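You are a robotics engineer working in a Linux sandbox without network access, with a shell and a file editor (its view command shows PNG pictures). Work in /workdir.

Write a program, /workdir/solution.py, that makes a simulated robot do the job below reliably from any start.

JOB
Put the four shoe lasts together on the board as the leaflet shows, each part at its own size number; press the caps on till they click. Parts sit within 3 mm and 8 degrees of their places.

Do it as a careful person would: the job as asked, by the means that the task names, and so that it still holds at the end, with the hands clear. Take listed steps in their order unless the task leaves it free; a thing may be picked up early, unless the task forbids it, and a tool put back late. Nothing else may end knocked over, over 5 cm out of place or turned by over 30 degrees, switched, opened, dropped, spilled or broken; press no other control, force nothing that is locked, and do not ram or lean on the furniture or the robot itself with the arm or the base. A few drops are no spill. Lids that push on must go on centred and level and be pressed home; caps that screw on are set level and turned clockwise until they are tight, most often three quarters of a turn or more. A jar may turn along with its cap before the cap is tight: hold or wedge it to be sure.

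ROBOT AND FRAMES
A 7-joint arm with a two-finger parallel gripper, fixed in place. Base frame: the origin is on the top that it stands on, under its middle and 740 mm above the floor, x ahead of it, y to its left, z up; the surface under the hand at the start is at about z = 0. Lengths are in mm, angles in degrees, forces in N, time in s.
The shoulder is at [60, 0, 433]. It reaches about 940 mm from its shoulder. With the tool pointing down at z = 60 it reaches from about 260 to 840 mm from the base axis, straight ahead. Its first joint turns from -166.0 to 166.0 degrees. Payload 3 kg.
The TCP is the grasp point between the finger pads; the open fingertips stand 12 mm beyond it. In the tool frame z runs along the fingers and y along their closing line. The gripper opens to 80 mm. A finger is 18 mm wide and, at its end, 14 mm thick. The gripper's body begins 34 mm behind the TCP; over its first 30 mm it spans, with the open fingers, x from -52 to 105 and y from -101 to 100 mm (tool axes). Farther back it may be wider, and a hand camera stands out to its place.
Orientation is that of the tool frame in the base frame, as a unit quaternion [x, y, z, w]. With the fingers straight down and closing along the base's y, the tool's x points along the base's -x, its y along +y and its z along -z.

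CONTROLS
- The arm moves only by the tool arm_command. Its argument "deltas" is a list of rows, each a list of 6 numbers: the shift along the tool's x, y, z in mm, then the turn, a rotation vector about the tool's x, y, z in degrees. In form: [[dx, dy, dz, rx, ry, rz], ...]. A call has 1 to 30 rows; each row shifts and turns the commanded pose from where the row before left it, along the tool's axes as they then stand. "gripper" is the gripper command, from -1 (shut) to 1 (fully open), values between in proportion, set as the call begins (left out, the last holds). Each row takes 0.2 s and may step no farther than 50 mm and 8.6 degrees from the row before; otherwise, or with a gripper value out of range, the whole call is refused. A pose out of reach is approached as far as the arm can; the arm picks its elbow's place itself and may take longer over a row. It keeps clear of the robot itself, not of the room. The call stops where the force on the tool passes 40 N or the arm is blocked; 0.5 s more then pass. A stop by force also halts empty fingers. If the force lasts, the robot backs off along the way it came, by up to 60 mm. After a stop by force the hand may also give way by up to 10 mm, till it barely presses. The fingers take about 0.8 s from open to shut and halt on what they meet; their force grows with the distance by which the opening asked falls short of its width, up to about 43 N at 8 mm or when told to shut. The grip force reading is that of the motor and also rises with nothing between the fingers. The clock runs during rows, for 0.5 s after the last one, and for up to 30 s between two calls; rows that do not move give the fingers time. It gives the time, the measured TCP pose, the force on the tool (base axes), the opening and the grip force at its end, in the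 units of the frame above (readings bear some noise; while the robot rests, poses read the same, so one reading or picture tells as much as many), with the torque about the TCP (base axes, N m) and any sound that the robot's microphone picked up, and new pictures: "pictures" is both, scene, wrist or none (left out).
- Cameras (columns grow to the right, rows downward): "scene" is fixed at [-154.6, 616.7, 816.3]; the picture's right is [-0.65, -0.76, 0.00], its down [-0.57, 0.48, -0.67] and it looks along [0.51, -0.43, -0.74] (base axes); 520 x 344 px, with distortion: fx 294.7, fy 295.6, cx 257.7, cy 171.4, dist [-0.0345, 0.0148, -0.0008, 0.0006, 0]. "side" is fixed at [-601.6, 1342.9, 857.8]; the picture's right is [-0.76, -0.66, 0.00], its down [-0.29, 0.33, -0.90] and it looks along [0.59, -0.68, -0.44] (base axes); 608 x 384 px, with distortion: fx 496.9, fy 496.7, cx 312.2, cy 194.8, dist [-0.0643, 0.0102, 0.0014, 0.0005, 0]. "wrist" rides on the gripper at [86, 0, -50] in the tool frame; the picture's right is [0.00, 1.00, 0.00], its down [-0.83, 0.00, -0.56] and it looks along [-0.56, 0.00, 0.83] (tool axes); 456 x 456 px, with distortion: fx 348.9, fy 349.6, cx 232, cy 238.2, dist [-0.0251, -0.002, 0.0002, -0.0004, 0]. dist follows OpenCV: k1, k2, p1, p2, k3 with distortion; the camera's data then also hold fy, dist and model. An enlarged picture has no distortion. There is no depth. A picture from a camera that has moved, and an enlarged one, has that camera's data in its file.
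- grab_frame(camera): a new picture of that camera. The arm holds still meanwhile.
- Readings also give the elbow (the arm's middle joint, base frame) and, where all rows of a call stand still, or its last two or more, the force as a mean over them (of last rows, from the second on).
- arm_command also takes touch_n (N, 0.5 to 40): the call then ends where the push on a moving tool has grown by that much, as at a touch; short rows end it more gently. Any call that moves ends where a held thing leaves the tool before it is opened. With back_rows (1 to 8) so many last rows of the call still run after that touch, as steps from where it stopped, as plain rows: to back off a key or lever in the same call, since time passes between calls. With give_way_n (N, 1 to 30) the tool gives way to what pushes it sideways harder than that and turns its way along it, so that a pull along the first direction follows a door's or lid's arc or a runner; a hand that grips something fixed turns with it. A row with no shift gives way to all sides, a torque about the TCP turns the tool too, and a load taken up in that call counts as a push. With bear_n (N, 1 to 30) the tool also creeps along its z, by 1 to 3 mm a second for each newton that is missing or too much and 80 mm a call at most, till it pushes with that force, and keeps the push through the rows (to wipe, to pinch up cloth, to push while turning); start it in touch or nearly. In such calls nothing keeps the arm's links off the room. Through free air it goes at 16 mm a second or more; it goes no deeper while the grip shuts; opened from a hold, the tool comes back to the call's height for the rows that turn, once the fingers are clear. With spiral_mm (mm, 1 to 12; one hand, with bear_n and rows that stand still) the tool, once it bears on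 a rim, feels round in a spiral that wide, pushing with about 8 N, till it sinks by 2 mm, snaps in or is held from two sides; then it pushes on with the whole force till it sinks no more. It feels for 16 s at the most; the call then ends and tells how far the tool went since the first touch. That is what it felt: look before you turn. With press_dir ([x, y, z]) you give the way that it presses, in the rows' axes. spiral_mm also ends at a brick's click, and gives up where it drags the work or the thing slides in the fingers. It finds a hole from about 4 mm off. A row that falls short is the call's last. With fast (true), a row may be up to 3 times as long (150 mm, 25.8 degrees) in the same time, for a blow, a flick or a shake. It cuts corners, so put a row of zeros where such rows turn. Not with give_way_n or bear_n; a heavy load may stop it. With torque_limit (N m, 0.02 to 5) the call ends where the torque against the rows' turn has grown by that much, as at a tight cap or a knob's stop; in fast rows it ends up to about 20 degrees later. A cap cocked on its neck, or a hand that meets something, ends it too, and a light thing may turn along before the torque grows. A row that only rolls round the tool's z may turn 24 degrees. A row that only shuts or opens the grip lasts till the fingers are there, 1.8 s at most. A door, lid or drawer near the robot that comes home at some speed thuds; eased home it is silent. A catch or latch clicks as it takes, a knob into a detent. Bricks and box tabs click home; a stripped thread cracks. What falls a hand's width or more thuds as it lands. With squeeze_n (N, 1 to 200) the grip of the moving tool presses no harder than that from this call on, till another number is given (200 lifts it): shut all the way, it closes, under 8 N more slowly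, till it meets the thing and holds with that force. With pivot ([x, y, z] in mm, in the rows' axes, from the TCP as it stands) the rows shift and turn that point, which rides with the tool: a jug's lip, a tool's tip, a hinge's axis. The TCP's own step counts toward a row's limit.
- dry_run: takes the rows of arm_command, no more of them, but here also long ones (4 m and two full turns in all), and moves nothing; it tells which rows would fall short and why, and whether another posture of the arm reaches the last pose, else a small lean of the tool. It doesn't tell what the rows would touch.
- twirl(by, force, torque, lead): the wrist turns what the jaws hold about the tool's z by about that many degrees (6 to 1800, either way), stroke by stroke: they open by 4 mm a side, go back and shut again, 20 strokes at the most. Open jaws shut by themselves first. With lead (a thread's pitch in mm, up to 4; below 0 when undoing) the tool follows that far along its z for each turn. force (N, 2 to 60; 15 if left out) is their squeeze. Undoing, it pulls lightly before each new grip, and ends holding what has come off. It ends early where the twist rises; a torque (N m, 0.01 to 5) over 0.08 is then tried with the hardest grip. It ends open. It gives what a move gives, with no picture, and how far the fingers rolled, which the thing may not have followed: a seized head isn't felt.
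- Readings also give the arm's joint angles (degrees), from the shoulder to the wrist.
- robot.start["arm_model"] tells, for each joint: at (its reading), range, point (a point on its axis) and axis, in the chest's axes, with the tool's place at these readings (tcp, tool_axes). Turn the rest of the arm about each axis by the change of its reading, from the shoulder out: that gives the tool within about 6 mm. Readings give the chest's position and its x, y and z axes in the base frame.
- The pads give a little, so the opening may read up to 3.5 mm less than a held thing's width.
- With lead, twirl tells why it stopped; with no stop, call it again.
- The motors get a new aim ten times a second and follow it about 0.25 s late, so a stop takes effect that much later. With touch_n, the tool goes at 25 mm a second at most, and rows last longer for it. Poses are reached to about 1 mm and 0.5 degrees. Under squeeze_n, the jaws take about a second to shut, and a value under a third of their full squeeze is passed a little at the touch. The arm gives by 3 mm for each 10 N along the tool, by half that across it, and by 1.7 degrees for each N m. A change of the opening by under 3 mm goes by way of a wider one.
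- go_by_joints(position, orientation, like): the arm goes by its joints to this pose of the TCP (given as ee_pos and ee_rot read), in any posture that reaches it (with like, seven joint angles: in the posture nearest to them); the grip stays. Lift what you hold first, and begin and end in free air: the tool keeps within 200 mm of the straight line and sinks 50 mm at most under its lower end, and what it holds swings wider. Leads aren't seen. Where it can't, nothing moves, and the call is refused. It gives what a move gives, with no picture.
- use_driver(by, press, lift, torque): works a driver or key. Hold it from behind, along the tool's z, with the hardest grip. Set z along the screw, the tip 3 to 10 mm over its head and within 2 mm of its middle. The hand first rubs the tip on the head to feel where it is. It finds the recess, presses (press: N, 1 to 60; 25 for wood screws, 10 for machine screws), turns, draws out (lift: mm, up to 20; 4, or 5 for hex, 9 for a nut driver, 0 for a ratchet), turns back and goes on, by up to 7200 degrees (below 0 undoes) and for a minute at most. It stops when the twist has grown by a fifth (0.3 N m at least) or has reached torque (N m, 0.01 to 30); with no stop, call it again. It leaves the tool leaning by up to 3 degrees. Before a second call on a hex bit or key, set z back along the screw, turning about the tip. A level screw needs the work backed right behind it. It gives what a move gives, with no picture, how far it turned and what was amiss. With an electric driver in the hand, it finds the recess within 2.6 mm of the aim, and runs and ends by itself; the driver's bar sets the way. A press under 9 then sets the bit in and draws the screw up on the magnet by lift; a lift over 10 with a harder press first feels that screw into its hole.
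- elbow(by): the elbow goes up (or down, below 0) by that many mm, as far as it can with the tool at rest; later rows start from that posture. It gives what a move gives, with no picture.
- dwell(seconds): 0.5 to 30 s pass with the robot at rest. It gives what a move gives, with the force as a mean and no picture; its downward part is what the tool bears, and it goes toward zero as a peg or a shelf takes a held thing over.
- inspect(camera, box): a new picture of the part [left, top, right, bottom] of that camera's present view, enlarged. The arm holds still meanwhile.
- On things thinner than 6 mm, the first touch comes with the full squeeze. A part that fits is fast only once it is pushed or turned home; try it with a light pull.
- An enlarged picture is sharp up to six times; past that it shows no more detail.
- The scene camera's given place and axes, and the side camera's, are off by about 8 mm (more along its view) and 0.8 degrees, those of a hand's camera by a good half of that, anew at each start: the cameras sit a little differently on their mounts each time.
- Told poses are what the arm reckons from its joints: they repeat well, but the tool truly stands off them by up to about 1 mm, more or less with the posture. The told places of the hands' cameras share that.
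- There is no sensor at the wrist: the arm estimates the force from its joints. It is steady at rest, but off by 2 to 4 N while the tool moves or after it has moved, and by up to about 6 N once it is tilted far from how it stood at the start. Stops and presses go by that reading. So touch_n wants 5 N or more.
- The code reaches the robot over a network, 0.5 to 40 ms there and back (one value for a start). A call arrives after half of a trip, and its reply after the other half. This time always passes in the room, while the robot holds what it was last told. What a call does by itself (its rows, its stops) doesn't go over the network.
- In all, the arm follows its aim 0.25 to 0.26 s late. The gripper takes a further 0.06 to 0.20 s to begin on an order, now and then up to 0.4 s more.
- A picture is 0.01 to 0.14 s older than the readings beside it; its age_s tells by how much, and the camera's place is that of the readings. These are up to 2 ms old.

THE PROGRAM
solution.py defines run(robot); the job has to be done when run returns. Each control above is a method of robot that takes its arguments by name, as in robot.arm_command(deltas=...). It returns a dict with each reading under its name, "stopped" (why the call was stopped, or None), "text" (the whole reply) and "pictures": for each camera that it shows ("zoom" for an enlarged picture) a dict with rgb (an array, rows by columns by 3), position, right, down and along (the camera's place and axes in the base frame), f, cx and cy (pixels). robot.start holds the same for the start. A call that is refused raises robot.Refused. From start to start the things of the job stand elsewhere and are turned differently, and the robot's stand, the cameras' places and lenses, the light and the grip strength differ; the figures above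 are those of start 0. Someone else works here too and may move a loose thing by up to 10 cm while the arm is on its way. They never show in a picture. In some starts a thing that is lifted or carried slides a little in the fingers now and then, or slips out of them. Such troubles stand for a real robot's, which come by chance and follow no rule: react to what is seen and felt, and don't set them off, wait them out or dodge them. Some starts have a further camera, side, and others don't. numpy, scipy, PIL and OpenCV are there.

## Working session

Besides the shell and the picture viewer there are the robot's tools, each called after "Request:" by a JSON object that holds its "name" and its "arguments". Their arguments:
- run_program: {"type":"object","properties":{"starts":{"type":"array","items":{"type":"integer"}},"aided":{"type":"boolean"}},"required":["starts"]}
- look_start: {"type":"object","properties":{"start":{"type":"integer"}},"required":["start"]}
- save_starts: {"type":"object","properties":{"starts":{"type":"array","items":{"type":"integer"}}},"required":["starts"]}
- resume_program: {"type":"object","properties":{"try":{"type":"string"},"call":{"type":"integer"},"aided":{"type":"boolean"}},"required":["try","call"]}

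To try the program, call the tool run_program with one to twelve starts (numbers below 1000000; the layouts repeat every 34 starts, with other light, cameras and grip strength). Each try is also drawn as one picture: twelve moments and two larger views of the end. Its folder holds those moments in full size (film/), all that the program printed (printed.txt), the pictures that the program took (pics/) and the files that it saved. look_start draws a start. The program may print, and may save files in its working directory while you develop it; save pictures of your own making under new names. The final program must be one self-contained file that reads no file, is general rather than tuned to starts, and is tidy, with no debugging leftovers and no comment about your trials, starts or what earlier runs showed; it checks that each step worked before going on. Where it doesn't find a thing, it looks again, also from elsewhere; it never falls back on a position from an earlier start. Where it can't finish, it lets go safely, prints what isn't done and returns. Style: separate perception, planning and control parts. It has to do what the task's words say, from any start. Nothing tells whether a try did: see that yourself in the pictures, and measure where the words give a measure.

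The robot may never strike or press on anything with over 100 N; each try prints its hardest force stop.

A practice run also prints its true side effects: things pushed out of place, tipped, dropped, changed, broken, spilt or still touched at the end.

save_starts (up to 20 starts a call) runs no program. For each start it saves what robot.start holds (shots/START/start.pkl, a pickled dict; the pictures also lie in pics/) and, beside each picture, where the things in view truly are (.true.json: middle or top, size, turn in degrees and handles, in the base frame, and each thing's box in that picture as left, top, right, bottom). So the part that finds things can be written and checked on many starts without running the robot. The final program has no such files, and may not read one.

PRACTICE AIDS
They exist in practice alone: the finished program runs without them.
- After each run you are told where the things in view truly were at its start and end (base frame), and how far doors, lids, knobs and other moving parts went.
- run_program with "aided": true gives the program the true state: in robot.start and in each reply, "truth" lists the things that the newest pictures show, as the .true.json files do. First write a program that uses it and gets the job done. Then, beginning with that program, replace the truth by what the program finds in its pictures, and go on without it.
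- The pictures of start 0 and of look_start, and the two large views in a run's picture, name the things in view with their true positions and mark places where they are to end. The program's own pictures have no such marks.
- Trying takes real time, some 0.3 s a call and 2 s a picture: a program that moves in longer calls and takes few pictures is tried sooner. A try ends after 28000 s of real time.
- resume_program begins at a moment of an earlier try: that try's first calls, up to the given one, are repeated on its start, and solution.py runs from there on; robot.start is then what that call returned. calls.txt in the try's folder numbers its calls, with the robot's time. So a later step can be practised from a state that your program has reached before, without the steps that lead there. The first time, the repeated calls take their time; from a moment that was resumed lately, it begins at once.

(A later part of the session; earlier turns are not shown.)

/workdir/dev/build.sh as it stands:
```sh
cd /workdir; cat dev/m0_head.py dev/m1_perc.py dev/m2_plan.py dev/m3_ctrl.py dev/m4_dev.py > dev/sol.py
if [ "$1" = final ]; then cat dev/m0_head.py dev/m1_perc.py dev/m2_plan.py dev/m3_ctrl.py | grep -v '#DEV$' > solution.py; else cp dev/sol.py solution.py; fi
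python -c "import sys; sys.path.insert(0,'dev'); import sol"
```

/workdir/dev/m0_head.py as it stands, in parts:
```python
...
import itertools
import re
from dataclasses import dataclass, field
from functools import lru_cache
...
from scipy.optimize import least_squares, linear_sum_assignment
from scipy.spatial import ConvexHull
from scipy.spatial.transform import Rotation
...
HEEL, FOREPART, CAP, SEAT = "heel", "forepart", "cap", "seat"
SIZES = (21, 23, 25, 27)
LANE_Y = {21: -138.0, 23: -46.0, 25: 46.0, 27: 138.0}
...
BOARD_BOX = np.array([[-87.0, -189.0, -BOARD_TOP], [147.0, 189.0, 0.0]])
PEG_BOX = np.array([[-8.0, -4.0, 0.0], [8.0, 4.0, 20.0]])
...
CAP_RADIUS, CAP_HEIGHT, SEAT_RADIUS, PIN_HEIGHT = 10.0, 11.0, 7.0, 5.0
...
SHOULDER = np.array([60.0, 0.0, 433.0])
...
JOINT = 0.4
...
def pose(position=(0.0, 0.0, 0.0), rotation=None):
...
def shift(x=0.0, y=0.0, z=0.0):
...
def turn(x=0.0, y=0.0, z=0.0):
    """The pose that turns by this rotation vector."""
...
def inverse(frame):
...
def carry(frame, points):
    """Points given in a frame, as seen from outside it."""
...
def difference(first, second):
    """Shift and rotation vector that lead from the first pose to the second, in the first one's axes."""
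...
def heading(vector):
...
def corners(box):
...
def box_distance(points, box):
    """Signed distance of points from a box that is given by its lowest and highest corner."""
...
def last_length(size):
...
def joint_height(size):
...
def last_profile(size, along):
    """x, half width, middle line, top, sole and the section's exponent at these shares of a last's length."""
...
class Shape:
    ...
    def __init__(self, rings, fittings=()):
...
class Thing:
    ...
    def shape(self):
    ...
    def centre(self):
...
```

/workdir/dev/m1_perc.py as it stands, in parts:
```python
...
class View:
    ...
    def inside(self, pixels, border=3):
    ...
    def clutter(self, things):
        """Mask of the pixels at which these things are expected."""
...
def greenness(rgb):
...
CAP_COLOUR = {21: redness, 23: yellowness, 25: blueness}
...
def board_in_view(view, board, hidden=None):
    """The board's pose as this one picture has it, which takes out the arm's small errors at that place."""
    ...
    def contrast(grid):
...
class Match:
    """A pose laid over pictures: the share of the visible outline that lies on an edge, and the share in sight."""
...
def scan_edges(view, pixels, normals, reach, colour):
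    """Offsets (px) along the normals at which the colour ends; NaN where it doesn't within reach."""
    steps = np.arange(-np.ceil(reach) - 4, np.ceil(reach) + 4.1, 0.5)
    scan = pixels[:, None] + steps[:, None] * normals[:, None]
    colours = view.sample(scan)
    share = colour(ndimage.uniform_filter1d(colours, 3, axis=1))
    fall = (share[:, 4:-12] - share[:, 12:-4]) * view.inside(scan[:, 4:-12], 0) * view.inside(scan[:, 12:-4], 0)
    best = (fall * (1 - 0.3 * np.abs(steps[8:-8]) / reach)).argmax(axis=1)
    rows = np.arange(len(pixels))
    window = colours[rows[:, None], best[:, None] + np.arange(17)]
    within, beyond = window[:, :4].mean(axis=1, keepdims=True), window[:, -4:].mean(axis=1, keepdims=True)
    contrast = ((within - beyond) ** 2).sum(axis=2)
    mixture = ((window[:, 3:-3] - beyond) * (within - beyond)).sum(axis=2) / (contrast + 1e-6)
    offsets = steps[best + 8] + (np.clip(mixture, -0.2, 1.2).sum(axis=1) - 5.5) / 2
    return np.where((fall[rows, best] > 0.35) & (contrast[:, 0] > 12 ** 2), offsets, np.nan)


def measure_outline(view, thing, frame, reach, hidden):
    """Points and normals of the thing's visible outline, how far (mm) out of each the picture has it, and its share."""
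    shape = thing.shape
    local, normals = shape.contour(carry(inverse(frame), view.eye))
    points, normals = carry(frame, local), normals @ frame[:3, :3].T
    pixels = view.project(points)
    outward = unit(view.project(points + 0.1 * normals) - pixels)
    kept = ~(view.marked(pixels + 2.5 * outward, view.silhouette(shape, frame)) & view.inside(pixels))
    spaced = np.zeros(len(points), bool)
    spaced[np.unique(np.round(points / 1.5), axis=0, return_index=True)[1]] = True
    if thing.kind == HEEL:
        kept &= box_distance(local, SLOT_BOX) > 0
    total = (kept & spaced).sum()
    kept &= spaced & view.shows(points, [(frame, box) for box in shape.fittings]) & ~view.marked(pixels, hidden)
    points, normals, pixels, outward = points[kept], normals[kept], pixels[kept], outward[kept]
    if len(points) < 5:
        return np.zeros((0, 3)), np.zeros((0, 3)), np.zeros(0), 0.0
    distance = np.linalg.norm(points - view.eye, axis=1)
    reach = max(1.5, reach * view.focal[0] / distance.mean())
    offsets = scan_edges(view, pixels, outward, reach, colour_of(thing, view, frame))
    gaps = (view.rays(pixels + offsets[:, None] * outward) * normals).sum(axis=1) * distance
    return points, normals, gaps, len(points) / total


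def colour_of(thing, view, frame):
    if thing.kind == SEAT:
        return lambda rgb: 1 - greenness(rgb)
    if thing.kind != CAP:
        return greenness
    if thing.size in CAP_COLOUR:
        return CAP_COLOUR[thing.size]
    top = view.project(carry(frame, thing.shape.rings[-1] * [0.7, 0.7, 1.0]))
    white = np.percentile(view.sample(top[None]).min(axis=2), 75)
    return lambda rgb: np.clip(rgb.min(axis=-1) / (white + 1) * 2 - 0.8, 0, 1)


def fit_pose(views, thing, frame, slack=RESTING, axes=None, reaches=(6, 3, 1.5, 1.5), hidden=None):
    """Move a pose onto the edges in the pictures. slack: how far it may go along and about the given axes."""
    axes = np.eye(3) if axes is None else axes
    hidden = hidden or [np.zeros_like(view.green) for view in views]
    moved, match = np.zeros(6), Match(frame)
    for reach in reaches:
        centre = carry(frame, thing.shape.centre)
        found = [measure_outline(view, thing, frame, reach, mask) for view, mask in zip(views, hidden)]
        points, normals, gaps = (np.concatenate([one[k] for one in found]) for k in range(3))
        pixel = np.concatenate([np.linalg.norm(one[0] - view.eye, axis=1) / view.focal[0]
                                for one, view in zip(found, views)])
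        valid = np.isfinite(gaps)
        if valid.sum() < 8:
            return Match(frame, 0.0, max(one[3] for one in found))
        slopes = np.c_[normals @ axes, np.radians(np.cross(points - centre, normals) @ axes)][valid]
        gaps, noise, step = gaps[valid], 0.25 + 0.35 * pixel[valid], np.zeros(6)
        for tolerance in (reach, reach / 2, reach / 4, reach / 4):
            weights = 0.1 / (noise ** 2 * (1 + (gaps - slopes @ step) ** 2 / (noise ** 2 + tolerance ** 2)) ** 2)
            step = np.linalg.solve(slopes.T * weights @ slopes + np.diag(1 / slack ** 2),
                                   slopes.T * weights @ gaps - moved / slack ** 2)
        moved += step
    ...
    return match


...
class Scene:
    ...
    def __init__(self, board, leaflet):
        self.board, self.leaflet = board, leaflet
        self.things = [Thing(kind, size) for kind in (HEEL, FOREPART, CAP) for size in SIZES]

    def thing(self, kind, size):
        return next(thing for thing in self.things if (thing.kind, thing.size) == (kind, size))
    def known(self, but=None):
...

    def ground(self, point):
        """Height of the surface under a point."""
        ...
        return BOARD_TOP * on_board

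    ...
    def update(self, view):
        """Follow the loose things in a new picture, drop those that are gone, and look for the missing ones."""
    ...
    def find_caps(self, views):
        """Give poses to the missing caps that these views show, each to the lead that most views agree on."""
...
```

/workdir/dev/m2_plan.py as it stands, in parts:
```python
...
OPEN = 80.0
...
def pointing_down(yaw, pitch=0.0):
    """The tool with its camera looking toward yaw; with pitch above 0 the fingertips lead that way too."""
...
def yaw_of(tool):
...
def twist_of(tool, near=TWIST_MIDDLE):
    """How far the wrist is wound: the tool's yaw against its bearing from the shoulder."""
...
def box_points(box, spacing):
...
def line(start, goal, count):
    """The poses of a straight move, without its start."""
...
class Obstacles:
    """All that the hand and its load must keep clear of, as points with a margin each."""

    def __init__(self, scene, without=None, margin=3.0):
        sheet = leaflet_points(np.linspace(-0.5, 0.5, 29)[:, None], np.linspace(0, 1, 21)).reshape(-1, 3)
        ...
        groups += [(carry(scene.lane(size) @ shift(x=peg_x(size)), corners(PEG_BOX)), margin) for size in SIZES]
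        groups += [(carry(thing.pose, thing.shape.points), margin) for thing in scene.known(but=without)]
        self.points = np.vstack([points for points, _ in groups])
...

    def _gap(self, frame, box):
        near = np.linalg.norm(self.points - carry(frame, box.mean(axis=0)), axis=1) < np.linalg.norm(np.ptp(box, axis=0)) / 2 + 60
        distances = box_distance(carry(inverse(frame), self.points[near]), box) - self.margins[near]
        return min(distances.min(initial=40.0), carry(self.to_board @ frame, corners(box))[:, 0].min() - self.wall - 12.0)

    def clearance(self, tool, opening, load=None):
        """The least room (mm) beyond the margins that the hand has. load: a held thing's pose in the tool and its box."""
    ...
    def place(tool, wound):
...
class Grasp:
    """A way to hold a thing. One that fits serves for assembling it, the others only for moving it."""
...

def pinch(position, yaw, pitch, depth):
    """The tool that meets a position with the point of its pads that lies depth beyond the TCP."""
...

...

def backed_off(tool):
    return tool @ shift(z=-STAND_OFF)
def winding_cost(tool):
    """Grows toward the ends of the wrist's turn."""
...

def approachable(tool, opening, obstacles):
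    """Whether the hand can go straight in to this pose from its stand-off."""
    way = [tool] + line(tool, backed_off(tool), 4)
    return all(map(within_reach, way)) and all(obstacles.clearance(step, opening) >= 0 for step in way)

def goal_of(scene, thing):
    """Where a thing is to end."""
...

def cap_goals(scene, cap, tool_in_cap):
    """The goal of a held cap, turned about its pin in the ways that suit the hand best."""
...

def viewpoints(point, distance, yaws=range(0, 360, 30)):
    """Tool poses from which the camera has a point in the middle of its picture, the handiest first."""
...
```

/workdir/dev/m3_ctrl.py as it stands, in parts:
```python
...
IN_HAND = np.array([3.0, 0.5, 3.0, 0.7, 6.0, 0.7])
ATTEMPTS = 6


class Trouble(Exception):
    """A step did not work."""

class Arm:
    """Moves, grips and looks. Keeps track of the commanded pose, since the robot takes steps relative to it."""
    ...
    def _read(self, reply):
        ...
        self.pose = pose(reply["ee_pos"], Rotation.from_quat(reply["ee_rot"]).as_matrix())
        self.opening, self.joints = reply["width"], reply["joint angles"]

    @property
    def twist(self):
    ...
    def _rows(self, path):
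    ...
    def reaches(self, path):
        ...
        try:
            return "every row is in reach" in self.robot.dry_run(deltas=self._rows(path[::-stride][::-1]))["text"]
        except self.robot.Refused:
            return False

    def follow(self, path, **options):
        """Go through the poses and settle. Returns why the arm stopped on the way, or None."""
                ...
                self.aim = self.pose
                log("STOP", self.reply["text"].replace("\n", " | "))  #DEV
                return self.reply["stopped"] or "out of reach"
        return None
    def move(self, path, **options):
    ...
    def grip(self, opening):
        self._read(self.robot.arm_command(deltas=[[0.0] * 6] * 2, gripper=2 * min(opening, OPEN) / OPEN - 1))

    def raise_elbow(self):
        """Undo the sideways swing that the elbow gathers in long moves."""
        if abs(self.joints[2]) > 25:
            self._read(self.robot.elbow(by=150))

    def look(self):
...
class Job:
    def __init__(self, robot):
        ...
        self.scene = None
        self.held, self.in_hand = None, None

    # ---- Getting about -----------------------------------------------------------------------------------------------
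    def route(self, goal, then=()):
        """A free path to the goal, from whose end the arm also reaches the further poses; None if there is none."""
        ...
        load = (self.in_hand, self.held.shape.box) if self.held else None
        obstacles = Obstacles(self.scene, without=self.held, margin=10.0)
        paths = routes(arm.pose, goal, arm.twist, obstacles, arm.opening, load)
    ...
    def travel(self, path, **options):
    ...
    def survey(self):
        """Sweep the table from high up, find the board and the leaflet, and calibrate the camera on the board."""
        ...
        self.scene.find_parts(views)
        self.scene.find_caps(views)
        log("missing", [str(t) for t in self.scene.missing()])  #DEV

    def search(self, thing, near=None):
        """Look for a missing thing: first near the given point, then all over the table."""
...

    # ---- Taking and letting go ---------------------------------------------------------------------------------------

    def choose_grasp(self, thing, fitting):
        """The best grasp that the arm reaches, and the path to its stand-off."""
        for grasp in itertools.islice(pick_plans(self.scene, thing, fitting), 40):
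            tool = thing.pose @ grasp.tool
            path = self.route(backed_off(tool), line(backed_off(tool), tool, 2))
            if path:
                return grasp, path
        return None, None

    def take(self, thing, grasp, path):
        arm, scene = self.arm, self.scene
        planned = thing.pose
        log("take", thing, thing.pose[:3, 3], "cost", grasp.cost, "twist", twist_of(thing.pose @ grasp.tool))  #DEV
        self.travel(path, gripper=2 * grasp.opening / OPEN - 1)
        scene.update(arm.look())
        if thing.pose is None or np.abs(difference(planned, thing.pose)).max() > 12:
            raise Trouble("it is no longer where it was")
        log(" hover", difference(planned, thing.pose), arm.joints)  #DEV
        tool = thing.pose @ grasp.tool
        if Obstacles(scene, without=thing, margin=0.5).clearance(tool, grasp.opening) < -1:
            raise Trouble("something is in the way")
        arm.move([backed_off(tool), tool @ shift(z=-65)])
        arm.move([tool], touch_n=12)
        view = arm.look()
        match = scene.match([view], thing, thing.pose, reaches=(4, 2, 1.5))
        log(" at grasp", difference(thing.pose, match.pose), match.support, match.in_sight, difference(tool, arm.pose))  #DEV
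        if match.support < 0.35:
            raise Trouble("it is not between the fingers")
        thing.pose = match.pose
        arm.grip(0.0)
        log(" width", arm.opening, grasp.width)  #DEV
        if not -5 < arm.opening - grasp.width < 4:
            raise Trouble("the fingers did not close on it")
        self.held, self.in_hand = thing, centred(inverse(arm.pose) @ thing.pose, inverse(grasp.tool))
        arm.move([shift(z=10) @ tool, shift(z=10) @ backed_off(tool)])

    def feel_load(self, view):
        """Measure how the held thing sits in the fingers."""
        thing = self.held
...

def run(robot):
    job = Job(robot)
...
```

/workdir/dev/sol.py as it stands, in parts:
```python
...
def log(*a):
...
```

View /workdir/pics/a.png

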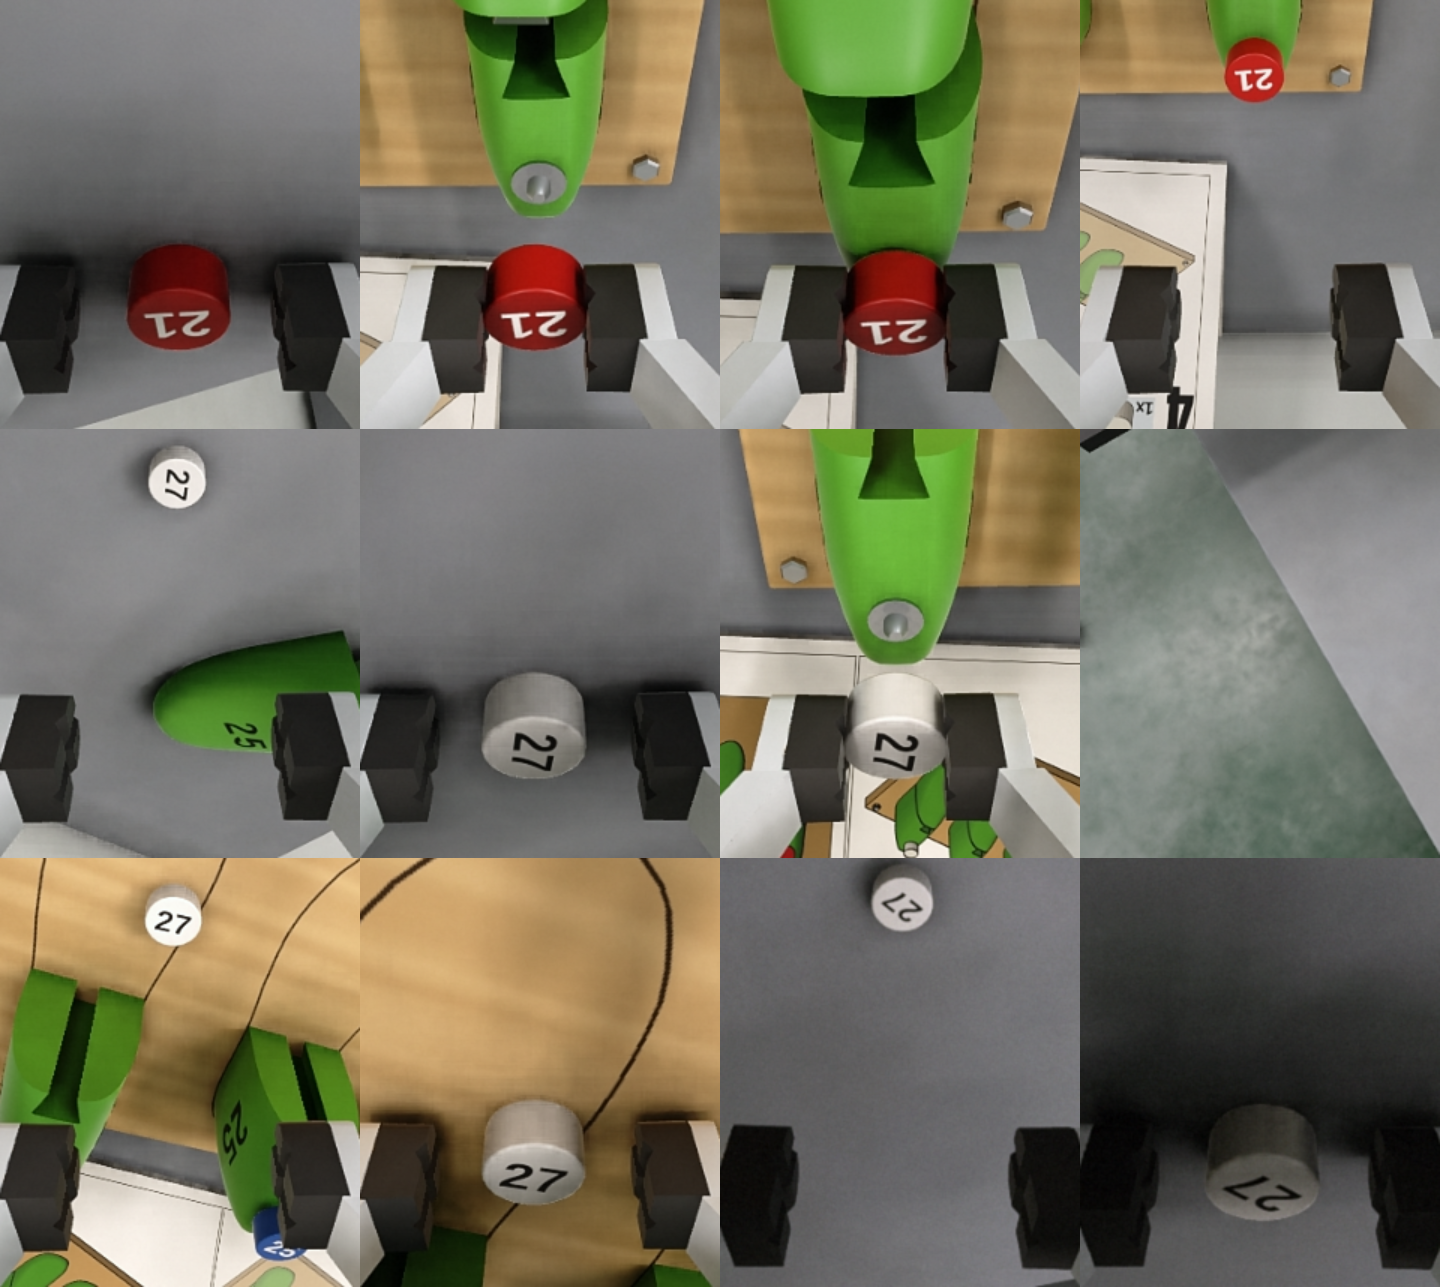

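```bash
cd /workdir && python - <<'E'
s=open('dev/m1_perc.py').read()
s=s.replace('''    """Offsets (px) along the normals at which the colour ends; NaN where it doesn't within reach."""''','''    """Offsets (px) along the normals at which the colour ends (None: at which any changes); NaN if out of reach."""''')
s=s.replace('''    share = colour(ndimage.uniform_filter1d(colours, 3, axis=1))
    fall = (share[:, 4:-12] - share[:, 12:-4]) * view.inside(scan[:, 4:-12], 0) * view.inside(scan[:, 12:-4], 0)
''','''    smooth = ndimage.uniform_filter1d(colours, 3, axis=1)
    if colour:
        fall = colour(smooth[:, 4:-12]) - colour(smooth[:, 12:-4])
    else:
        fall = np.tanh(np.linalg.norm(np.log((smooth[:, 5:-11] + 12) / (smooth[:, 11:-5] + 12)), axis=2) / 0.5)
    fall *= view.inside(scan[:, 4:-12], 0) & view.inside(scan[:, 12:-4], 0)
''')
s=s.replace("(contrast[:, 0] > 12 ** 2)","(contrast[:, 0] > 8 ** 2)")
i=s.index('def colour_of'); j=s.index('def fit_pose')
s=s[:i]+'''def colour_of(thing):
    if thing.kind == SEAT:
        return lambda rgb: 1 - greenness(rgb)
    return CAP_COLOUR.get(thing.size) if thing.kind == CAP else greenness


'''+s[j:]
s=s.replace("colour_of(thing, view, frame))","colour_of(thing))")
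open('dev/m1_perc.py','w').write(s)

s=open('dev/m2_plan.py').read()
i=s.index('def pinch('); j=s.index('def backed_off')
s=s[:i]+'''def pinch(position, yaw, pitch, roll=0.0):
    """The tool whose fingertips meet at this position."""
    return shift(*position) @ pointing_down(yaw, pitch) @ turn(x=roll) @ shift(z=-12.0)


def cap_grasps():
    grasps = []
    for yaw, pitch in itertools.product(range(0, 360, 10), (0, -15, 15, -30, 30, -42, 42, -55, 55)):
        slant = np.sin(np.radians(pitch))
        tool = pinch((0, 0, 2.2 + (9 - 7 * abs(slant)) * abs(slant)), yaw, pitch) @ shift(x=-7 * slant)
        grasps.append(Grasp(tool, 40.0, 2 * CAP_RADIUS, abs(pitch) / 10, abs(pitch) <= 30))
    return grasps


def part_grasps(kind, size):
    """Grasps across the part, best low down and near its centre of mass, with the camera facing the joint."""
    length, height = last_length(size), joint_height(size)
    if kind == HEEL:
        spots = [(-0.19 * length, height - 27, 0), (-0.19 * length, height - 21, 1.6), (-13.0, height - 26, 2)]
    else:
        spots = [(0.135 * length, height / 2 - 11.2, 0), (0.135 * length, height / 3 + 2, 2), (0.27 * length, 9.0, 3)]
    grasps = []
    for (x, z, cost), yaw, pitch, roll in itertools.product(spots, (0, 180), (0, -15, 15, -30, 30, -45, 45), (0, -9, 9)):
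        _, half, _, top, _, exponent = last_profile(size, JOINT + (x + np.array([0.0, 9.0])) / length)
        width = 2 * (half * (1 - (z / top) ** exponent) ** (1 / exponent)).max()
        facing = (yaw == 180) == (kind == HEEL)
        fits = roll == 0 and abs(pitch) <= 30 and (kind == HEEL or (facing and cost < 3 and pitch <= 15))
        for room in (18.0, 9.0):
            grasps.append(Grasp(pinch((x, 0, z), yaw, pitch, roll), min(OPEN, 2 * half.max() + room), width,
                                cost + abs(pitch) / 10 + abs(roll) / 2 + 2 * (not facing) + (room < 18), fits))
    return grasps


@lru_cache(maxsize=None)
def grasps_of(kind, size):
    return cap_grasps() if kind == CAP else part_grasps(kind, size)


'''+s[j:]
i=s.index('def cap_goals'); j=s.index('def viewpoints')
s=s[:i]+'''def goals_for(scene, thing, tool_in_thing):
    """The poses in which a held thing may end: a cap may be turned about its pin to suit the hand."""
    if thing.kind != CAP:
        return [goal_of(scene, thing)]
    return [goal_of(scene, thing) @ turn(z=yaw - yaw_of(tool_in_thing)) for yaw in (180, 0, 135, 225, 90, 270)]


def pick_plans(scene, thing, fitting, obstacles=None):
    """Grasps with which the thing can be taken and, if fitting is asked for, assembled; the best one first."""
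    obstacles = obstacles or Obstacles(scene, without=[thing])

    def cost(grasp):
        tool = thing.pose @ grasp.tool
        return grasp.cost + winding_cost(tool) + abs(twist_of(tool)) / 400 * (thing.kind == CAP)

    for grasp in sorted((grasp for grasp in grasps_of(thing.kind, thing.size) if grasp.fits or not fitting), key=cost):
        if approachable(thing.pose @ grasp.tool, grasp.opening, obstacles) and (not fitting or any(
                approachable(goal @ grasp.tool, grasp.width + 10, obstacles, slack=1.5)
                for goal in goals_for(scene, thing, grasp.tool))):
            yield grasp


def blockers(scene, thing):
    """The loose neighbours without any one of which the thing could be taken."""
    near = [other for other in scene.known(but=thing)
            if not other.placed and np.linalg.norm(other.centre - thing.centre) < 200]
    return [other for other in near
            if next(pick_plans(scene, thing, False, Obstacles(scene, without=[thing, other])), None)]


def free_spots(scene, thing):
    """Upright poses for a thing on the table, with room all round and handy for the next grasp; near ones first."""
    others = Obstacles(scene, without=[thing]).points[:, :2]
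    others = np.vstack([others, carry(scene.board, box_points(BOARD_BOX, 30))[:, :2]])
    table = ConvexHull(scene.table).equations
    spots = []
    for angle, radius in itertools.product(range(-130, 131, 5), range(320, 660, 30)):
        frame = shift(*SHOULDER[:2]) @ turn(z=angle) @ shift(x=radius)
        room = np.linalg.norm(others - frame[:2, 3], axis=1).min()
        if room > 85 and (table[:, :2] @ frame[:2, 3] + table[:, 2]).max() < 15:
            spots.append((np.linalg.norm(frame[:3, 3] - thing.centre) + abs(radius - 450) - 6 * min(room, 140), frame))
    ahead = 180 * (thing.kind == HEEL)
    return [frame @ turn(z=yaw + ahead) @ shift(*-thing.shape.centre[:2])
            for _, frame in sorted(spots, key=lambda spot: spot[0])[:12] for yaw in (120, 90, 180, 0)]


'''+s[j:]
s=s.replace('''def approachable(tool, opening, obstacles):''','''def approachable(tool, opening, obstacles, slack=0.0):''').replace("obstacles.clearance(step, opening) >= 0 for step in way","obstacles.clearance(step, opening) >= -slack for step in way")
s=s.replace("def __init__(self, scene, without=None, margin=3.0):","def __init__(self, scene, without=(), margin=3.0):")
s=s.replace("for thing in scene.known(but=without)]","for thing in scene.known() if thing not in without]")
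s=s.replace('''    def _gap(self, frame, box):
        near = np.linalg.norm(self.points - carry(frame, box.mean(axis=0)), axis=1) < np.linalg.norm(np.ptp(box, axis=0)) / 2 + 60
        distances = box_distance(carry(inverse(frame), self.points[near]), box) - self.margins[near]
        return min(distances.min(initial=40.0), carry(self.to_board @ frame, corners(box))[:, 0].min() - self.wall - 12.0)
''','''        self.tree = KDTree(self.points)

    def _gap(self, frame, box):
        near = self.tree.query_ball_point(carry(frame, box.mean(axis=0)), np.linalg.norm(box[1] - box[0]) / 2 + 30)
        distances = box_distance(carry(inverse(frame), self.points[near]), box) - self.margins[near]
        from_wall = carry(self.to_board @ frame, corners(box))[:, 0].min() - self.wall
        return min(distances.min(initial=10.0), from_wall - 12.0)
''').replace("[0]\n\n        self.tree","[0]\n        self.tree")
open('dev/m2_plan.py','w').write(s)
s=open('dev/m0_head.py').read()
s=s.replace("from scipy.spatial import ConvexHull","from scipy.spatial import ConvexHull, KDTree").replace("import re\n","").replace("from dataclasses import dataclass, field","from dataclasses import dataclass")
open('dev/m0_head.py','w').write(s)
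s=open('dev/m1_perc.py').read()
s=s.replace('''        self.things = [Thing(kind, size) for kind in (HEEL, FOREPART, CAP) for size in SIZES]
''','''        self.things = [Thing(kind, size) for kind in (HEEL, FOREPART, CAP) for size in SIZES]
        self.table = carry(board, corners(BOARD_BOX))[:, :2]
''')
s=s.replace('''    def ground(self, point):''','''    def note_table(self):
        """Wherever a thing lies, there is table."""
        self.table = np.vstack([self.table] + [thing.centre[:2] for thing in self.known()])

    def ground(self, point):''')
open('dev/m1_perc.py','w').write(s)

s=open('dev/m3_ctrl.py').read()
s=s.replace('''        if abs(self.joints[2]) > 25:
            self._read(self.robot.elbow(by=150))
''','''        if abs(self.joints[2]) > 20 or abs(self.joints[4]) > 35:
            before = self.joints  #DEV
            self._read(self.robot.elbow(by=150))
            log(" elbow", before, self.joints, difference(self.aim, self.pose))  #DEV
''')
s=s.replace('''        try:
            return "every row is in reach" in self.robot.dry_run(deltas=self._rows(path[::-stride][::-1]))["text"]
''','''        try:
            text = self.robot.dry_run(deltas=self._rows(path[::-stride][::-1]))["text"]
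            if "every row is in reach" not in text: log(" DRY", len(path), self.joints, round(twist_of(path[-1])), text[-230:])  #DEV
            return "every row is in reach" in text
''')
s=s.replace('''log("STOP", self.reply["text"].replace("\\n", " | "))''','''log(" STOP", self.reply["ee_pos"], self.reply["contact_force"], self.opening, (self.reply["stopped"] or self.reply["text"][-200:])[:70])''')
s=s.replace("Obstacles(self.scene, without=self.held, margin=10.0)","Obstacles(self.scene, without=[self.held], margin=10.0)")
s=s.replace("        self.scene.find_caps(views)\n","        self.scene.find_caps(views)\n        self.scene.note_table()\n")
i=s.index('    # ---- Taking and letting go'); j=s.index('def run(robot)')
s=s[:i]+'''    # ---- Taking and letting go ---------------------------------------------------------------------------------------

    def plan_take(self, thing, fitting):
        """The best grasp that the arm reaches and the path to its stand-off, or None."""
        for grasp in itertools.islice(pick_plans(self.scene, thing, fitting), 30):
            tool = thing.pose @ grasp.tool
            path = self.route(backed_off(tool), line(backed_off(tool), tool, 2))
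            if path:
                return grasp, path
        return None

    def take(self, thing, grasp, path):
        arm, scene = self.arm, self.scene
        planned = thing.pose
        log("take", thing, thing.pose[:3, 3], "cost", grasp.cost, grasp.fits, "twist", twist_of(thing.pose @ grasp.tool))  #DEV
        self.travel(path, gripper=grip_command(grasp.opening))
        scene.update(arm.look())
        if thing.pose is None or np.abs(difference(planned, thing.pose)).max() > 12:
            raise Moved("it is no longer where it was")
        log(" hover", difference(planned, thing.pose), arm.joints)  #DEV
        tool = thing.pose @ grasp.tool
        if not approachable(tool, grasp.opening, Obstacles(scene, without=[thing]), slack=2.0):
            raise Moved("something is in the way")
        arm.move([backed_off(tool), tool @ shift(z=-70)])
        arm.move([tool], touch_n=12)
        match = scene.match([arm.look()], thing, thing.pose, reaches=(4, 2, 1.5))
        log(" at grasp", difference(thing.pose, match.pose), match.support, match.in_sight, difference(tool, arm.pose))  #DEV
        if match.support < 0.3 or np.abs(difference(thing.pose, match.pose)).max() > 5:
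            raise Moved("it is not between the fingers")
        thing.pose = match.pose
        in_hand = inverse(grasp.tool)
        in_hand[[0, 2], 3] = (inverse(arm.pose) @ thing.pose)[[0, 2], 3]
        arm.grip(0.0)
        log(" width", arm.opening, grasp.width, arm.reply["gripper_force"])  #DEV
        if not -5 < arm.opening - grasp.width < 4:
            raise Trouble("the fingers did not close on it")
        self.held, self.in_hand = thing, in_hand
        arm.move([shift(z=10) @ tool, shift(z=10) @ backed_off(tool)])

    def measure_load(self, view):
        """Measure how the held thing sits in the fingers."""
        thing, tool = self.held, view.tool
        slack = IN_HAND * (0.5 if thing.kind == CAP else 1)
        slides = ([0, 0, 0], [0, 6, 0], [6, 0, 0], [-6, 0, 0], [0, 0, 12], [0, 0, -12], [0, 12, 0], [0, 6, 12], [0, 6, -12])
        best = Match(tool @ self.in_hand)
        for x, z, pitch in slides:
            start = tool @ shift(x, 0, z + 12) @ turn(y=pitch) @ shift(z=-12) @ self.in_hand
            match = self.scene.match([view], thing, start, slack=slack, axes=tool[:3, :3], reaches=(5, 2.5, 1.5, 1.5))
            best = max(best, match, key=lambda one: one.support)
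            if best.support > (0.55 if thing.kind == CAP else 0.8):
                break
        log(" in hand", difference(tool @ self.in_hand, best.pose), best.support, best.in_sight, self.arm.opening)  #DEV
        if best.support < 0.45:
            raise Trouble("it has shifted in the fingers")
        thing.pose, self.in_hand = best.pose, inverse(tool) @ best.pose

    def holding(self, frame):
        """The tool pose that brings the held thing to this pose."""
        return frame @ inverse(self.in_hand)

    def load_error(self, frame):
        return difference(frame, self.arm.pose @ self.in_hand)

    def bring(self, goals, hover):
        """Carry the held thing to the first of the goals that is in reach, and hold it at hover from there."""
        obstacles = Obstacles(self.scene, without=[self.held], margin=0.0)
        for goal in goals:
            low, end = self.holding(goal @ hover), self.holding(goal)
            high = shift(z=max(0.0, CARRY_HEIGHT - (goal @ hover)[2, 3])) @ low
            path = approachable(end, self.arm.opening + 10, obstacles) and self.route(high, [low, end])
            if path:
                self.travel(path)
                self.arm.move([low])
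                return goal
        raise Trouble("no place for it is in reach")

    def release(self, frame):
        """Open, and back out from the thing that now has this pose."""
        self.held.pose, self.held = frame, None
        self.arm.grip(self.arm.opening + 12)
        self.arm.move([backed_off(self.arm.pose)])

    def set_down(self):
        """Put the held thing on a free spot of the table."""
        thing = self.held
        spot = self.bring(free_spots(self.scene, thing), shift(z=25))
        log(" set down", thing, spot[:3, 3], heading(spot[:, 0]))  #DEV
        self.arm.follow([self.holding(spot @ shift(z=-1.0))], touch_n=10)
        self.release(spot)
        self.scene.update(self.arm.look())

    # ---- The three steps of the leaflet ------------------------------------------------------------------------------

    def fit_heel(self, heel):
        """Lower the heel over its peg."""
        arm, scene = self.arm, self.scene
        hover = shift(z=PEG_BOX[1, 2] + 8)
        self.bring([goal_of(scene, heel)], hover)
        for offset in ((0, 0), (0, 0), (1.2, 0), (-1.2, 0), (0, 1.2), (0, -1.2)):
            view = arm.look()
            self.measure_load(view)
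            board = board_in_view(view, scene.board, view.clutter(scene.known()))
            log(" board", difference(scene.board, board), arm.joints)  #DEV
            goal = board @ shift(y=LANE_Y[heel.size])
            arm.move([self.holding(goal @ shift(*offset, -4) @ hover)])
            arm.follow([self.holding(goal @ shift(*offset, -0.7))], touch_n=12)
            self.measure_load(arm.look())
            log(" seated", self.load_error(goal), arm.reply["contact_force"])  #DEV
            if self.load_error(goal)[2] < 3:
                self.release(goal)
                return self.confirm(heel)
            arm.move([shift(z=hover[2, 3] - self.load_error(goal)[2]) @ arm.pose, self.holding(goal @ hover)])
        raise Trouble("it does not go on its peg")

    def fit_forepart(self, forepart):
        """Slide the forepart's tenon down the dovetail of its heel."""
        arm, scene = self.arm, self.scene
        heel, top = scene.thing(HEEL, forepart.size), joint_height(forepart.size)
        hover = shift(22, 0, top + 6)
        self.bring([goal_of(scene, forepart)], hover)
        for offset in ((0, 0), (0.5, 0), (0, 0.6), (0, -0.6), (-0.4, 0), (1.0, 0)):
            view = arm.look()
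            forepart.pose = view.tool @ self.in_hand
            self.measure_load(view)
            match = scene.match([view], heel, heel.pose, reaches=(3, 1.5, 1.5))
            log(" heel", difference(heel.pose, match.pose), match.support, match.in_sight, arm.joints)  #DEV
            if match.support < 0.5:
                raise Trouble("its heel is not on the peg")
            heel.pose = match.pose
            goal = goal_of(scene, forepart)
            aim = goal @ shift(*offset)
            for height in (top + 6, top + 3, top + 0.8):
                arm.move([self.holding(aim @ shift(z=height))])
                arm.look()
                log(" over", self.load_error(aim @ shift(z=height)))  #DEV
            blocked = arm.follow([self.holding(aim @ shift(z=top - 6.5))], touch_n=10)
            self.measure_load(arm.look())
            log(" entry", self.load_error(goal @ shift(z=top)), arm.reply["contact_force"])  #DEV
            if not blocked and abs(self.load_error(goal)[4]) < 3:
                arm.follow([self.holding(goal @ shift(z=-0.5))], touch_n=12)
                log(" seated", self.load_error(goal), arm.reply["contact_force"])  #DEV
                if self.load_error(goal)[2] < 4:
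                    self.release(goal)
                    return self.confirm(forepart)
            arm.move([shift(z=top + 8 - self.load_error(goal)[2]) @ arm.pose, self.holding(goal @ hover)])
        raise Trouble("it does not go into the dovetail")

    def fit_cap(self, cap):
        """Press the cap on its pin till it clicks."""
        arm, scene = self.arm, self.scene
        hover = shift(z=PIN_HEIGHT + 22)
        goal = self.bring(goals_for(scene, cap, inverse(self.in_hand)), hover)
        for _ in range(3):
            view = arm.look()
            self.measure_load(view)
            seat = scene.match([view], Thing(SEAT, cap.size), goal, reaches=(3, 1.5, 1))
            log(" seat", difference(goal, seat.pose), seat.support, seat.in_sight)  #DEV
            aim = seat.pose if seat.support > 0.5 else goal
            arm.move([self.holding(aim @ shift(z=PIN_HEIGHT + 3))])
            arm.follow([self.holding(aim @ shift(z=-12))], touch_n=32)
            log(" pressed", self.load_error(aim), arm.reply["contact_force"], arm.heard)  #DEV
            if "snap" in arm.heard or "click" in arm.heard:
                arm.follow([self.holding(aim)])
                self.release(aim)
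                return self.confirm(cap)
            arm.move([self.holding(aim @ hover)])
        raise Trouble("it does not click")

    def confirm(self, thing):
        """Check in a picture that the thing is at its place."""
        match = self.scene.match([self.arm.look()], thing, thing.pose, reaches=(3, 1.5, 1.5))
        error = difference(thing.pose, match.pose)
        log(" confirm", thing, error, match.support, match.in_sight)  #DEV
        thing.placed = match.support > 0.45 and np.linalg.norm(error[:2]) < 2.5
        if not thing.placed:
            raise Trouble("it does not sit at its place")
        thing.pose = match.pose

    # ---- The whole job -----------------------------------------------------------------------------------------------

    def advance(self, due):
        """Assemble one of the things that are due or, if none is ready for that, make one ready."""
        for self.current in due:
            plan = self.current.pose is not None and self.plan_take(self.current, fitting=True)
            if plan:
                self.take(self.current, *plan)
                return {HEEL: self.fit_heel, FOREPART: self.fit_forepart, CAP: self.fit_cap}[self.held.kind](self.held)
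        thing = self.current = due[0]
        thing.failures += 1
        if thing.pose is None:
            return self.search(thing, thing.last_seen)
        for loose in itertools.chain([thing], blockers(self.scene, thing)):
            plan = self.plan_take(loose, fitting=False)
            if plan:
                self.take(loose, *plan)
                return self.set_down()
        raise Trouble("no grasp reaches it")

    def recover(self):
        """Get to a state with empty fingers in free air, and see what lies below."""
        arm, thing = self.arm, self.held
        if thing and arm.opening < 8:
            thing.last_seen, thing.pose, self.held = arm.pose[:3, 3] * [1, 1, 0], None, None
        if self.held:
            arm.follow([shift(z=max(0.0, CARRY_HEIGHT - (arm.pose @ self.in_hand)[2, 3])) @ arm.pose])
            return self.set_down()
        arm.grip(max(arm.opening, 30) + 10)
        if arm.pose[2, 3] < 125:
            arm.follow([arm.pose @ shift(z=arm.pose[2, 3] - 135)])
        self.scene.update(arm.look())

    def do_step(self, kind):
        scene = self.scene
        while True:
            due = [thing for thing in scene.things if thing.kind == kind and not thing.placed
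                   and thing.failures < ATTEMPTS and (kind == HEEL or scene.thing(HEEL, thing.size).placed)]
            if not due:
                return
            try:
                self.advance(sorted(due, key=lambda thing: thing.failures))
            except Trouble as trouble:
                print(f"{self.current}: {trouble}")
                log(f"TROUBLE {self.current}: {trouble}")  #DEV
                self.current.failures += 0.5 if isinstance(trouble, Moved) else 1
                self.recover()

    def work(self):
        self.survey()
        for kind in (HEEL, FOREPART, CAP):
            self.do_step(kind)


'''+s[j:]
s=s.replace('''class Arm:''','''class Moved(Trouble):
    """A thing is not where it was seen."""


def grip_command(opening):
    return 2 * min(opening, OPEN) / OPEN - 1


class Arm:''').replace("gripper=2 * min(opening, OPEN) / OPEN - 1))","gripper=grip_command(opening)))")
s=s.replace("ATTEMPTS = 6\n","CARRY_HEIGHT = 105.0\nATTEMPTS = 6\n")
s=s.replace('''        self.held, self.in_hand = None, None
''','''        self.current, self.held, self.in_hand = None, None, None
''')
s=s.replace('''        self.opening, self.joints = reply["width"], reply["joint angles"]
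''','''        self.opening, self.joints = reply["width"], reply["joint angles"]
        self.heard = " ".join(row for row in reply["text"].splitlines() if row.startswith("heard"))
''')
open('dev/m3_ctrl.py','w').write(s)
E
sh dev/build.sh; python dev/p1.py > /dev/null; python dev/p5.py
```

```text
0 ['0.0', '0.0', '0.0', '0.0', '0.0', '0.0', 'MOVE', 'MOVE', '0.0', 'MOVE', '0.0', '0.0'] 0.7
1 ['0.0', '0.0', 'MOVE', '1.5', '0.0', 'MOVE', 'MOVE', 'MOVE', '0.0', '0.0', '1.5', 'NONE'] 0.8
2 ['0.0', '0.0', 'NONE', '0.0', '0.0', '0.0', '0.0', '0.0', '1.5', '0.0', '0.0', '0.0'] 0.4
3 ['0.0', 'MOVE', '0.0', '0.0', '3.5', 'MOVE', 'MOVE', 'MOVE', '0.0', '1.5', '3.0', 'NONE'] 1.1
6 ['0.0', '0.0', '0.0', '0.0', '0.0', 'MOVE', '0.0', '0.0', '0.0', '0.0', '1.5', '0.0'] 0.2
9 ['0.0', '0.0', '0.0', '0.0', 'MOVE', '0.0', '0.0', '0.0', '0.0', '0.0', '0.0', 'NONE'] 0.7
11 ['0.0', '0.0', '0.0', '0.0', '0.0', '0.0', 'MOVE', '0.0', '0.0', '0.0', '0.0', '0.0'] 0.1
12 ['0.0', '0.0', '1.5', '0.0', 'MOVE', 'MOVE', 'MOVE', 'MOVE', '0.0', '1.5', '3.0', '0.0'] 0.4
17 ['0.0', '3.0', '2.0', '0.0', '0.0', 'MOVE', '0.0', '0.0', '3.0', '0.0', '0.0', '0.0'] 0.2
18 ['0.0', 'MOVE', '0.0', '0.0', '0.0', 'MOVE', '0.0', '0.0', '-', '0.0', '0.0', '0.0'] 0.3
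20 ['0.0', '0.0', '1.5', '0.0', '3.5', '0.0', 'NONE', 'MOVE', '0.0', '0.0', '0.0', '0.0'] 0.3
27 ['0.0', '0.0', '3.0', '0.0', '0.0', '0.0', '0.0', 'MOVE', '0.0', '0.0', '0.0', 'NONE'] 0.8
```

Request:
{"name": "run_program", "arguments": {"starts": [6,11,0,1]}}

```text
start 6: the program ran to its end; ended at 416 s after 340 calls; force stops 0; side effects: none; picture: runs/012_start6/film.png
truly, at the start (base frame, mm): heel block middle [189.0, -335.0, 30.0], turned -95.0 degrees; last forepart middle [455.0, 173.0, 25.0], turned -108.0 degrees; heel block middle [294.0, 163.0, 32.0], turned -98.0 degrees; last forepart middle [389.0, -498.0, 27.0], turned -88.0 degrees; heel block middle [78.0, -487.0, 33.0], turned -133.0 degrees; last forepart middle [514.0, 387.0, 28.0], turned 62.0 degrees; heel block middle [264.0, 390.0, 35.0], turned -36.0 degrees; last forepart middle [386.0, -387.0, 30.0], turned 29.0 degrees; size cap middle [195.0, -436.0, 6.0], turned -74.0 degrees; size cap middle [571.0, -482.0, 6.0], turned 108.0 degrees; size cap middle [450.0, 279.0, 6.0], turned 34.0 degrees; leaflet middle [586.0, -166.0, 133.0], turned -94.0 degrees
truly, at the end (base frame, mm): heel block middle [388.0, 68.0, 44.0], turned -90.0 degrees; last forepart middle [322.0, 70.0, 39.0], turned -91.0 degrees; heel block middle [391.0, -24.0, 46.0], turned -90.0 degrees; last forepart middle [337.0, -488.0, 27.0], turned 150.0 degrees; heel block middle [394.0, -116.0, 47.0], turned -90.0 degrees; last forepart middle [314.0, -116.0, 42.0], turned -89.0 degrees; heel block middle [396.0, -208.0, 49.0], turned -90.0 degrees; last forepart middle [311.0, -207.0, 44.0], turned -89.0 degrees; size cap middle [394.0, 68.0, 75.0], turned -85.0 degrees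; size cap middle [397.0, -24.0, 78.0], turned -4.0 degrees; size cap middle [400.0, -116.0, 81.0], turned -132.0 degrees; size cap middle [450.0, 279.0, 6.0], turned 34.0 degrees; leaflet middle [586.0, -164.0, 133.0], turned -94.0 degrees
cap 25: something is in the way
cap 27: no grasp reaches it
cap 27: no grasp reaches it
cap 27: no grasp reaches it
Not done: forepart 23, cap 27

start 11: the program ran to its end; ended at 359 s after 290 calls; force stops 1, the hardest at 40 N; side effects: none; picture: runs/012_start11/film.png
truly, at the start (base frame, mm): heel block middle [34.0, -434.0, 30.0], turned 95.0 degrees; last forepart middle [483.0, 88.0, 25.0], turned -105.0 degrees; heel block middle [699.0, 4.0, 32.0], turned -135.0 degrees; last forepart middle [-11.0, -261.0, 27.0], turned -150.0 degrees; heel block middle [-122.0, -339.0, 33.0], turned 145.0 degrees; last forepart middle [662.0, -99.0, 28.0], turned 37.0 degrees; heel block middle [401.0, 331.0, 35.0], turned 174.0 degrees; last forepart middle [98.0, -572.0, 30.0], turned -28.0 degrees; size cap middle [403.0, 204.0, 6.0], turned -177.0 degrees; size cap middle [220.0, -521.0, 6.0], turned 141.0 degrees; size cap middle [159.0, -454.0, 6.0], turned -47.0 degrees; size cap middle [431.0, 165.0, 6.0], turned -111.0 degrees; leaflet middle [472.0, -333.0, 133.0], turned -138.0 degrees
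truly, at the end (base frame, mm): heel block middle [464.0, -85.0, 44.0], turned -135.0 degrees; last forepart middle [418.0, -37.0, 39.0], turned -135.0 degrees; heel block middle [401.0, -152.0, 46.0], turned -135.0 degrees; last forepart middle [351.0, -100.0, 41.0], turned -135.0 degrees; heel block middle [338.0, -218.0, 47.0], turned -135.0 degrees; last forepart middle [282.0, -161.0, 42.0], turned -135.0 degrees; heel block middle [274.0, -285.0, 49.0], turned -135.0 degrees; last forepart middle [214.0, -224.0, 44.0], turned -134.0 degrees; size cap middle [468.0, -89.0, 75.0], turned 108.0 degrees; size cap middle [406.0, -156.0, 78.0], turned -164.0 degrees; size cap middle [342.0, -223.0, 81.0], turned 8.0 degrees; size cap middle [431.0, 165.0, 6.0], turned -111.0 degrees; leaflet middle [472.0, -333.0, 133.0], turned -138.0 degrees
cap 27: no grasp reaches it
cap 27: no grasp reaches it
cap 27: no grasp reaches it
Not done: cap 27

start 0: the program ran to its end; ended at 583 s after 444 calls; force stops 0; side effects: none; picture: runs/012_start0/film.png
truly, at the start (base frame, mm): heel block middle [416.0, -269.0, 30.0], turned -24.0 degrees; last forepart middle [297.0, 326.0, 25.0], turned 175.0 degrees; heel block middle [85.0, 460.0, 32.0], turned -32.0 degrees; last forepart middle [404.0, -376.0, 27.0], turned 5.0 degrees; heel block middle [301.0, -373.0, 33.0], turned 92.0 degrees; last forepart middle [492.0, 475.0, 28.0], turned 70.0 degrees; heel block middle [469.0, 338.0, 35.0], turned -80.0 degrees; last forepart middle [280.0, -186.0, 30.0], turned 102.0 degrees; size cap middle [323.0, 552.0, 6.0], turned -30.0 degrees; size cap middle [603.0, -262.0, 6.0], turned 25.0 degrees; size cap middle [337.0, -262.0, 6.0],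 turned 104.0 degrees; size cap middle [72.0, 278.0, 6.0], turned 44.0 degrees
truly, at the end (base frame, mm): heel block middle [388.0, 218.0, 44.0], turned -91.0 degrees; last forepart middle [322.0, 220.0, 39.0], turned -90.0 degrees; heel block middle [391.0, 126.0, 46.0], turned -90.0 degrees; last forepart middle [318.0, 127.0, 41.0], turned -89.0 degrees; heel block middle [394.0, 34.0, 47.0], turned -90.0 degrees; last forepart middle [425.0, 427.0, 28.0], turned -100.0 degrees; heel block middle [396.0, -58.0, 49.0], turned -90.0 degrees; last forepart middle [464.0, -346.0, 30.0], turned 169.0 degrees; size cap middle [393.0, 218.0, 75.0], turned -91.0 degrees; size cap middle [397.0, 126.0, 78.0], turned 145.0 degrees; size cap middle [400.0, 34.0, 81.0], turned 145.0 degrees; size cap middle [403.0, -58.0, 84.0], turned 154.0 degrees; leaflet middle [591.0, 38.0, 133.0], turned -90.0 degrees
heel 21: it is not between the fingers
Not done: forepart 25, forepart 27

start 1: the program ran to its end; ended at 451 s after 411 calls; force stops 0; side effects: none; picture: runs/012_start1/film.png
truly, at the start (base frame, mm): heel block middle [231.0, -313.0, 30.0], turned 52.0 degrees; last forepart middle [267.0, 588.0, 25.0], turned 81.0 degrees; heel block middle [336.0, 452.0, 32.0], turned -129.0 degrees; last forepart middle [294.0, -178.0, 27.0], turned 82.0 degrees; heel block middle [171.0, -207.0, 33.0], turned 99.0 degrees; last forepart middle [458.0, 564.0, 28.0], turned -6.0 degrees; heel block middle [29.0, 421.0, 35.0], turned -11.0 degrees; last forepart middle [254.0, -91.0, 30.0], turned -94.0 degrees; size cap middle [140.0, 593.0, 6.0], turned 11.0 degrees; size cap middle [385.0, -238.0, 6.0], turned -90.0 degrees; size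 cap middle [538.0, -110.0, 6.0], turned 139.0 degrees; size cap middle [360.0, 585.0, 6.0], turned 99.0 degrees; leaflet middle [546.0, 185.0, 133.0], turned -90.0 degrees
truly, at the end (base frame, mm): heel block middle [338.0, 318.0, 44.0], turned -90.0 degrees; last forepart middle [272.0, 319.0, 39.0], turned -90.0 degrees; heel block middle [340.0, 226.0, 46.0], turned -89.0 degrees; last forepart middle [267.0, 227.0, 41.0], turned -91.0 degrees; heel block middle [234.0, -303.0, 33.0], turned -30.0 degrees; last forepart middle [458.0, 564.0, 28.0], turned -6.0 degrees; heel block middle [347.0, 42.0, 49.0], turned -90.0 degrees; last forepart middle [390.0, -124.0, 30.0], turned -170.0 degrees; size cap middle [343.0, 318.0, 75.0], turned -70.0 degrees; size cap middle [346.0, 226.0, 78.0], turned -40.0 degrees; size cap middle [538.0, -110.0, 6.0], turned 139.0 degrees; size cap middle [360.0, 585.0, 6.0], turned 99.0 degrees; leaflet middle [546.0, 185.0, 133.0], turned -90.0 degrees
heel 25: the arm stopped: out of reach
heel 25: no place for it is in reach
heel 25: no place for it is in reach
heel 25: no place for it is in reach
heel 25: no place for it is in reach
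forepart 21: it is not between the fingers
cap 27: no grasp reaches it
cap 27: no grasp reaches it
cap 27: no grasp reaches it
Not done: heel 25, forepart 25, forepart 27, cap 25, cap 27
```

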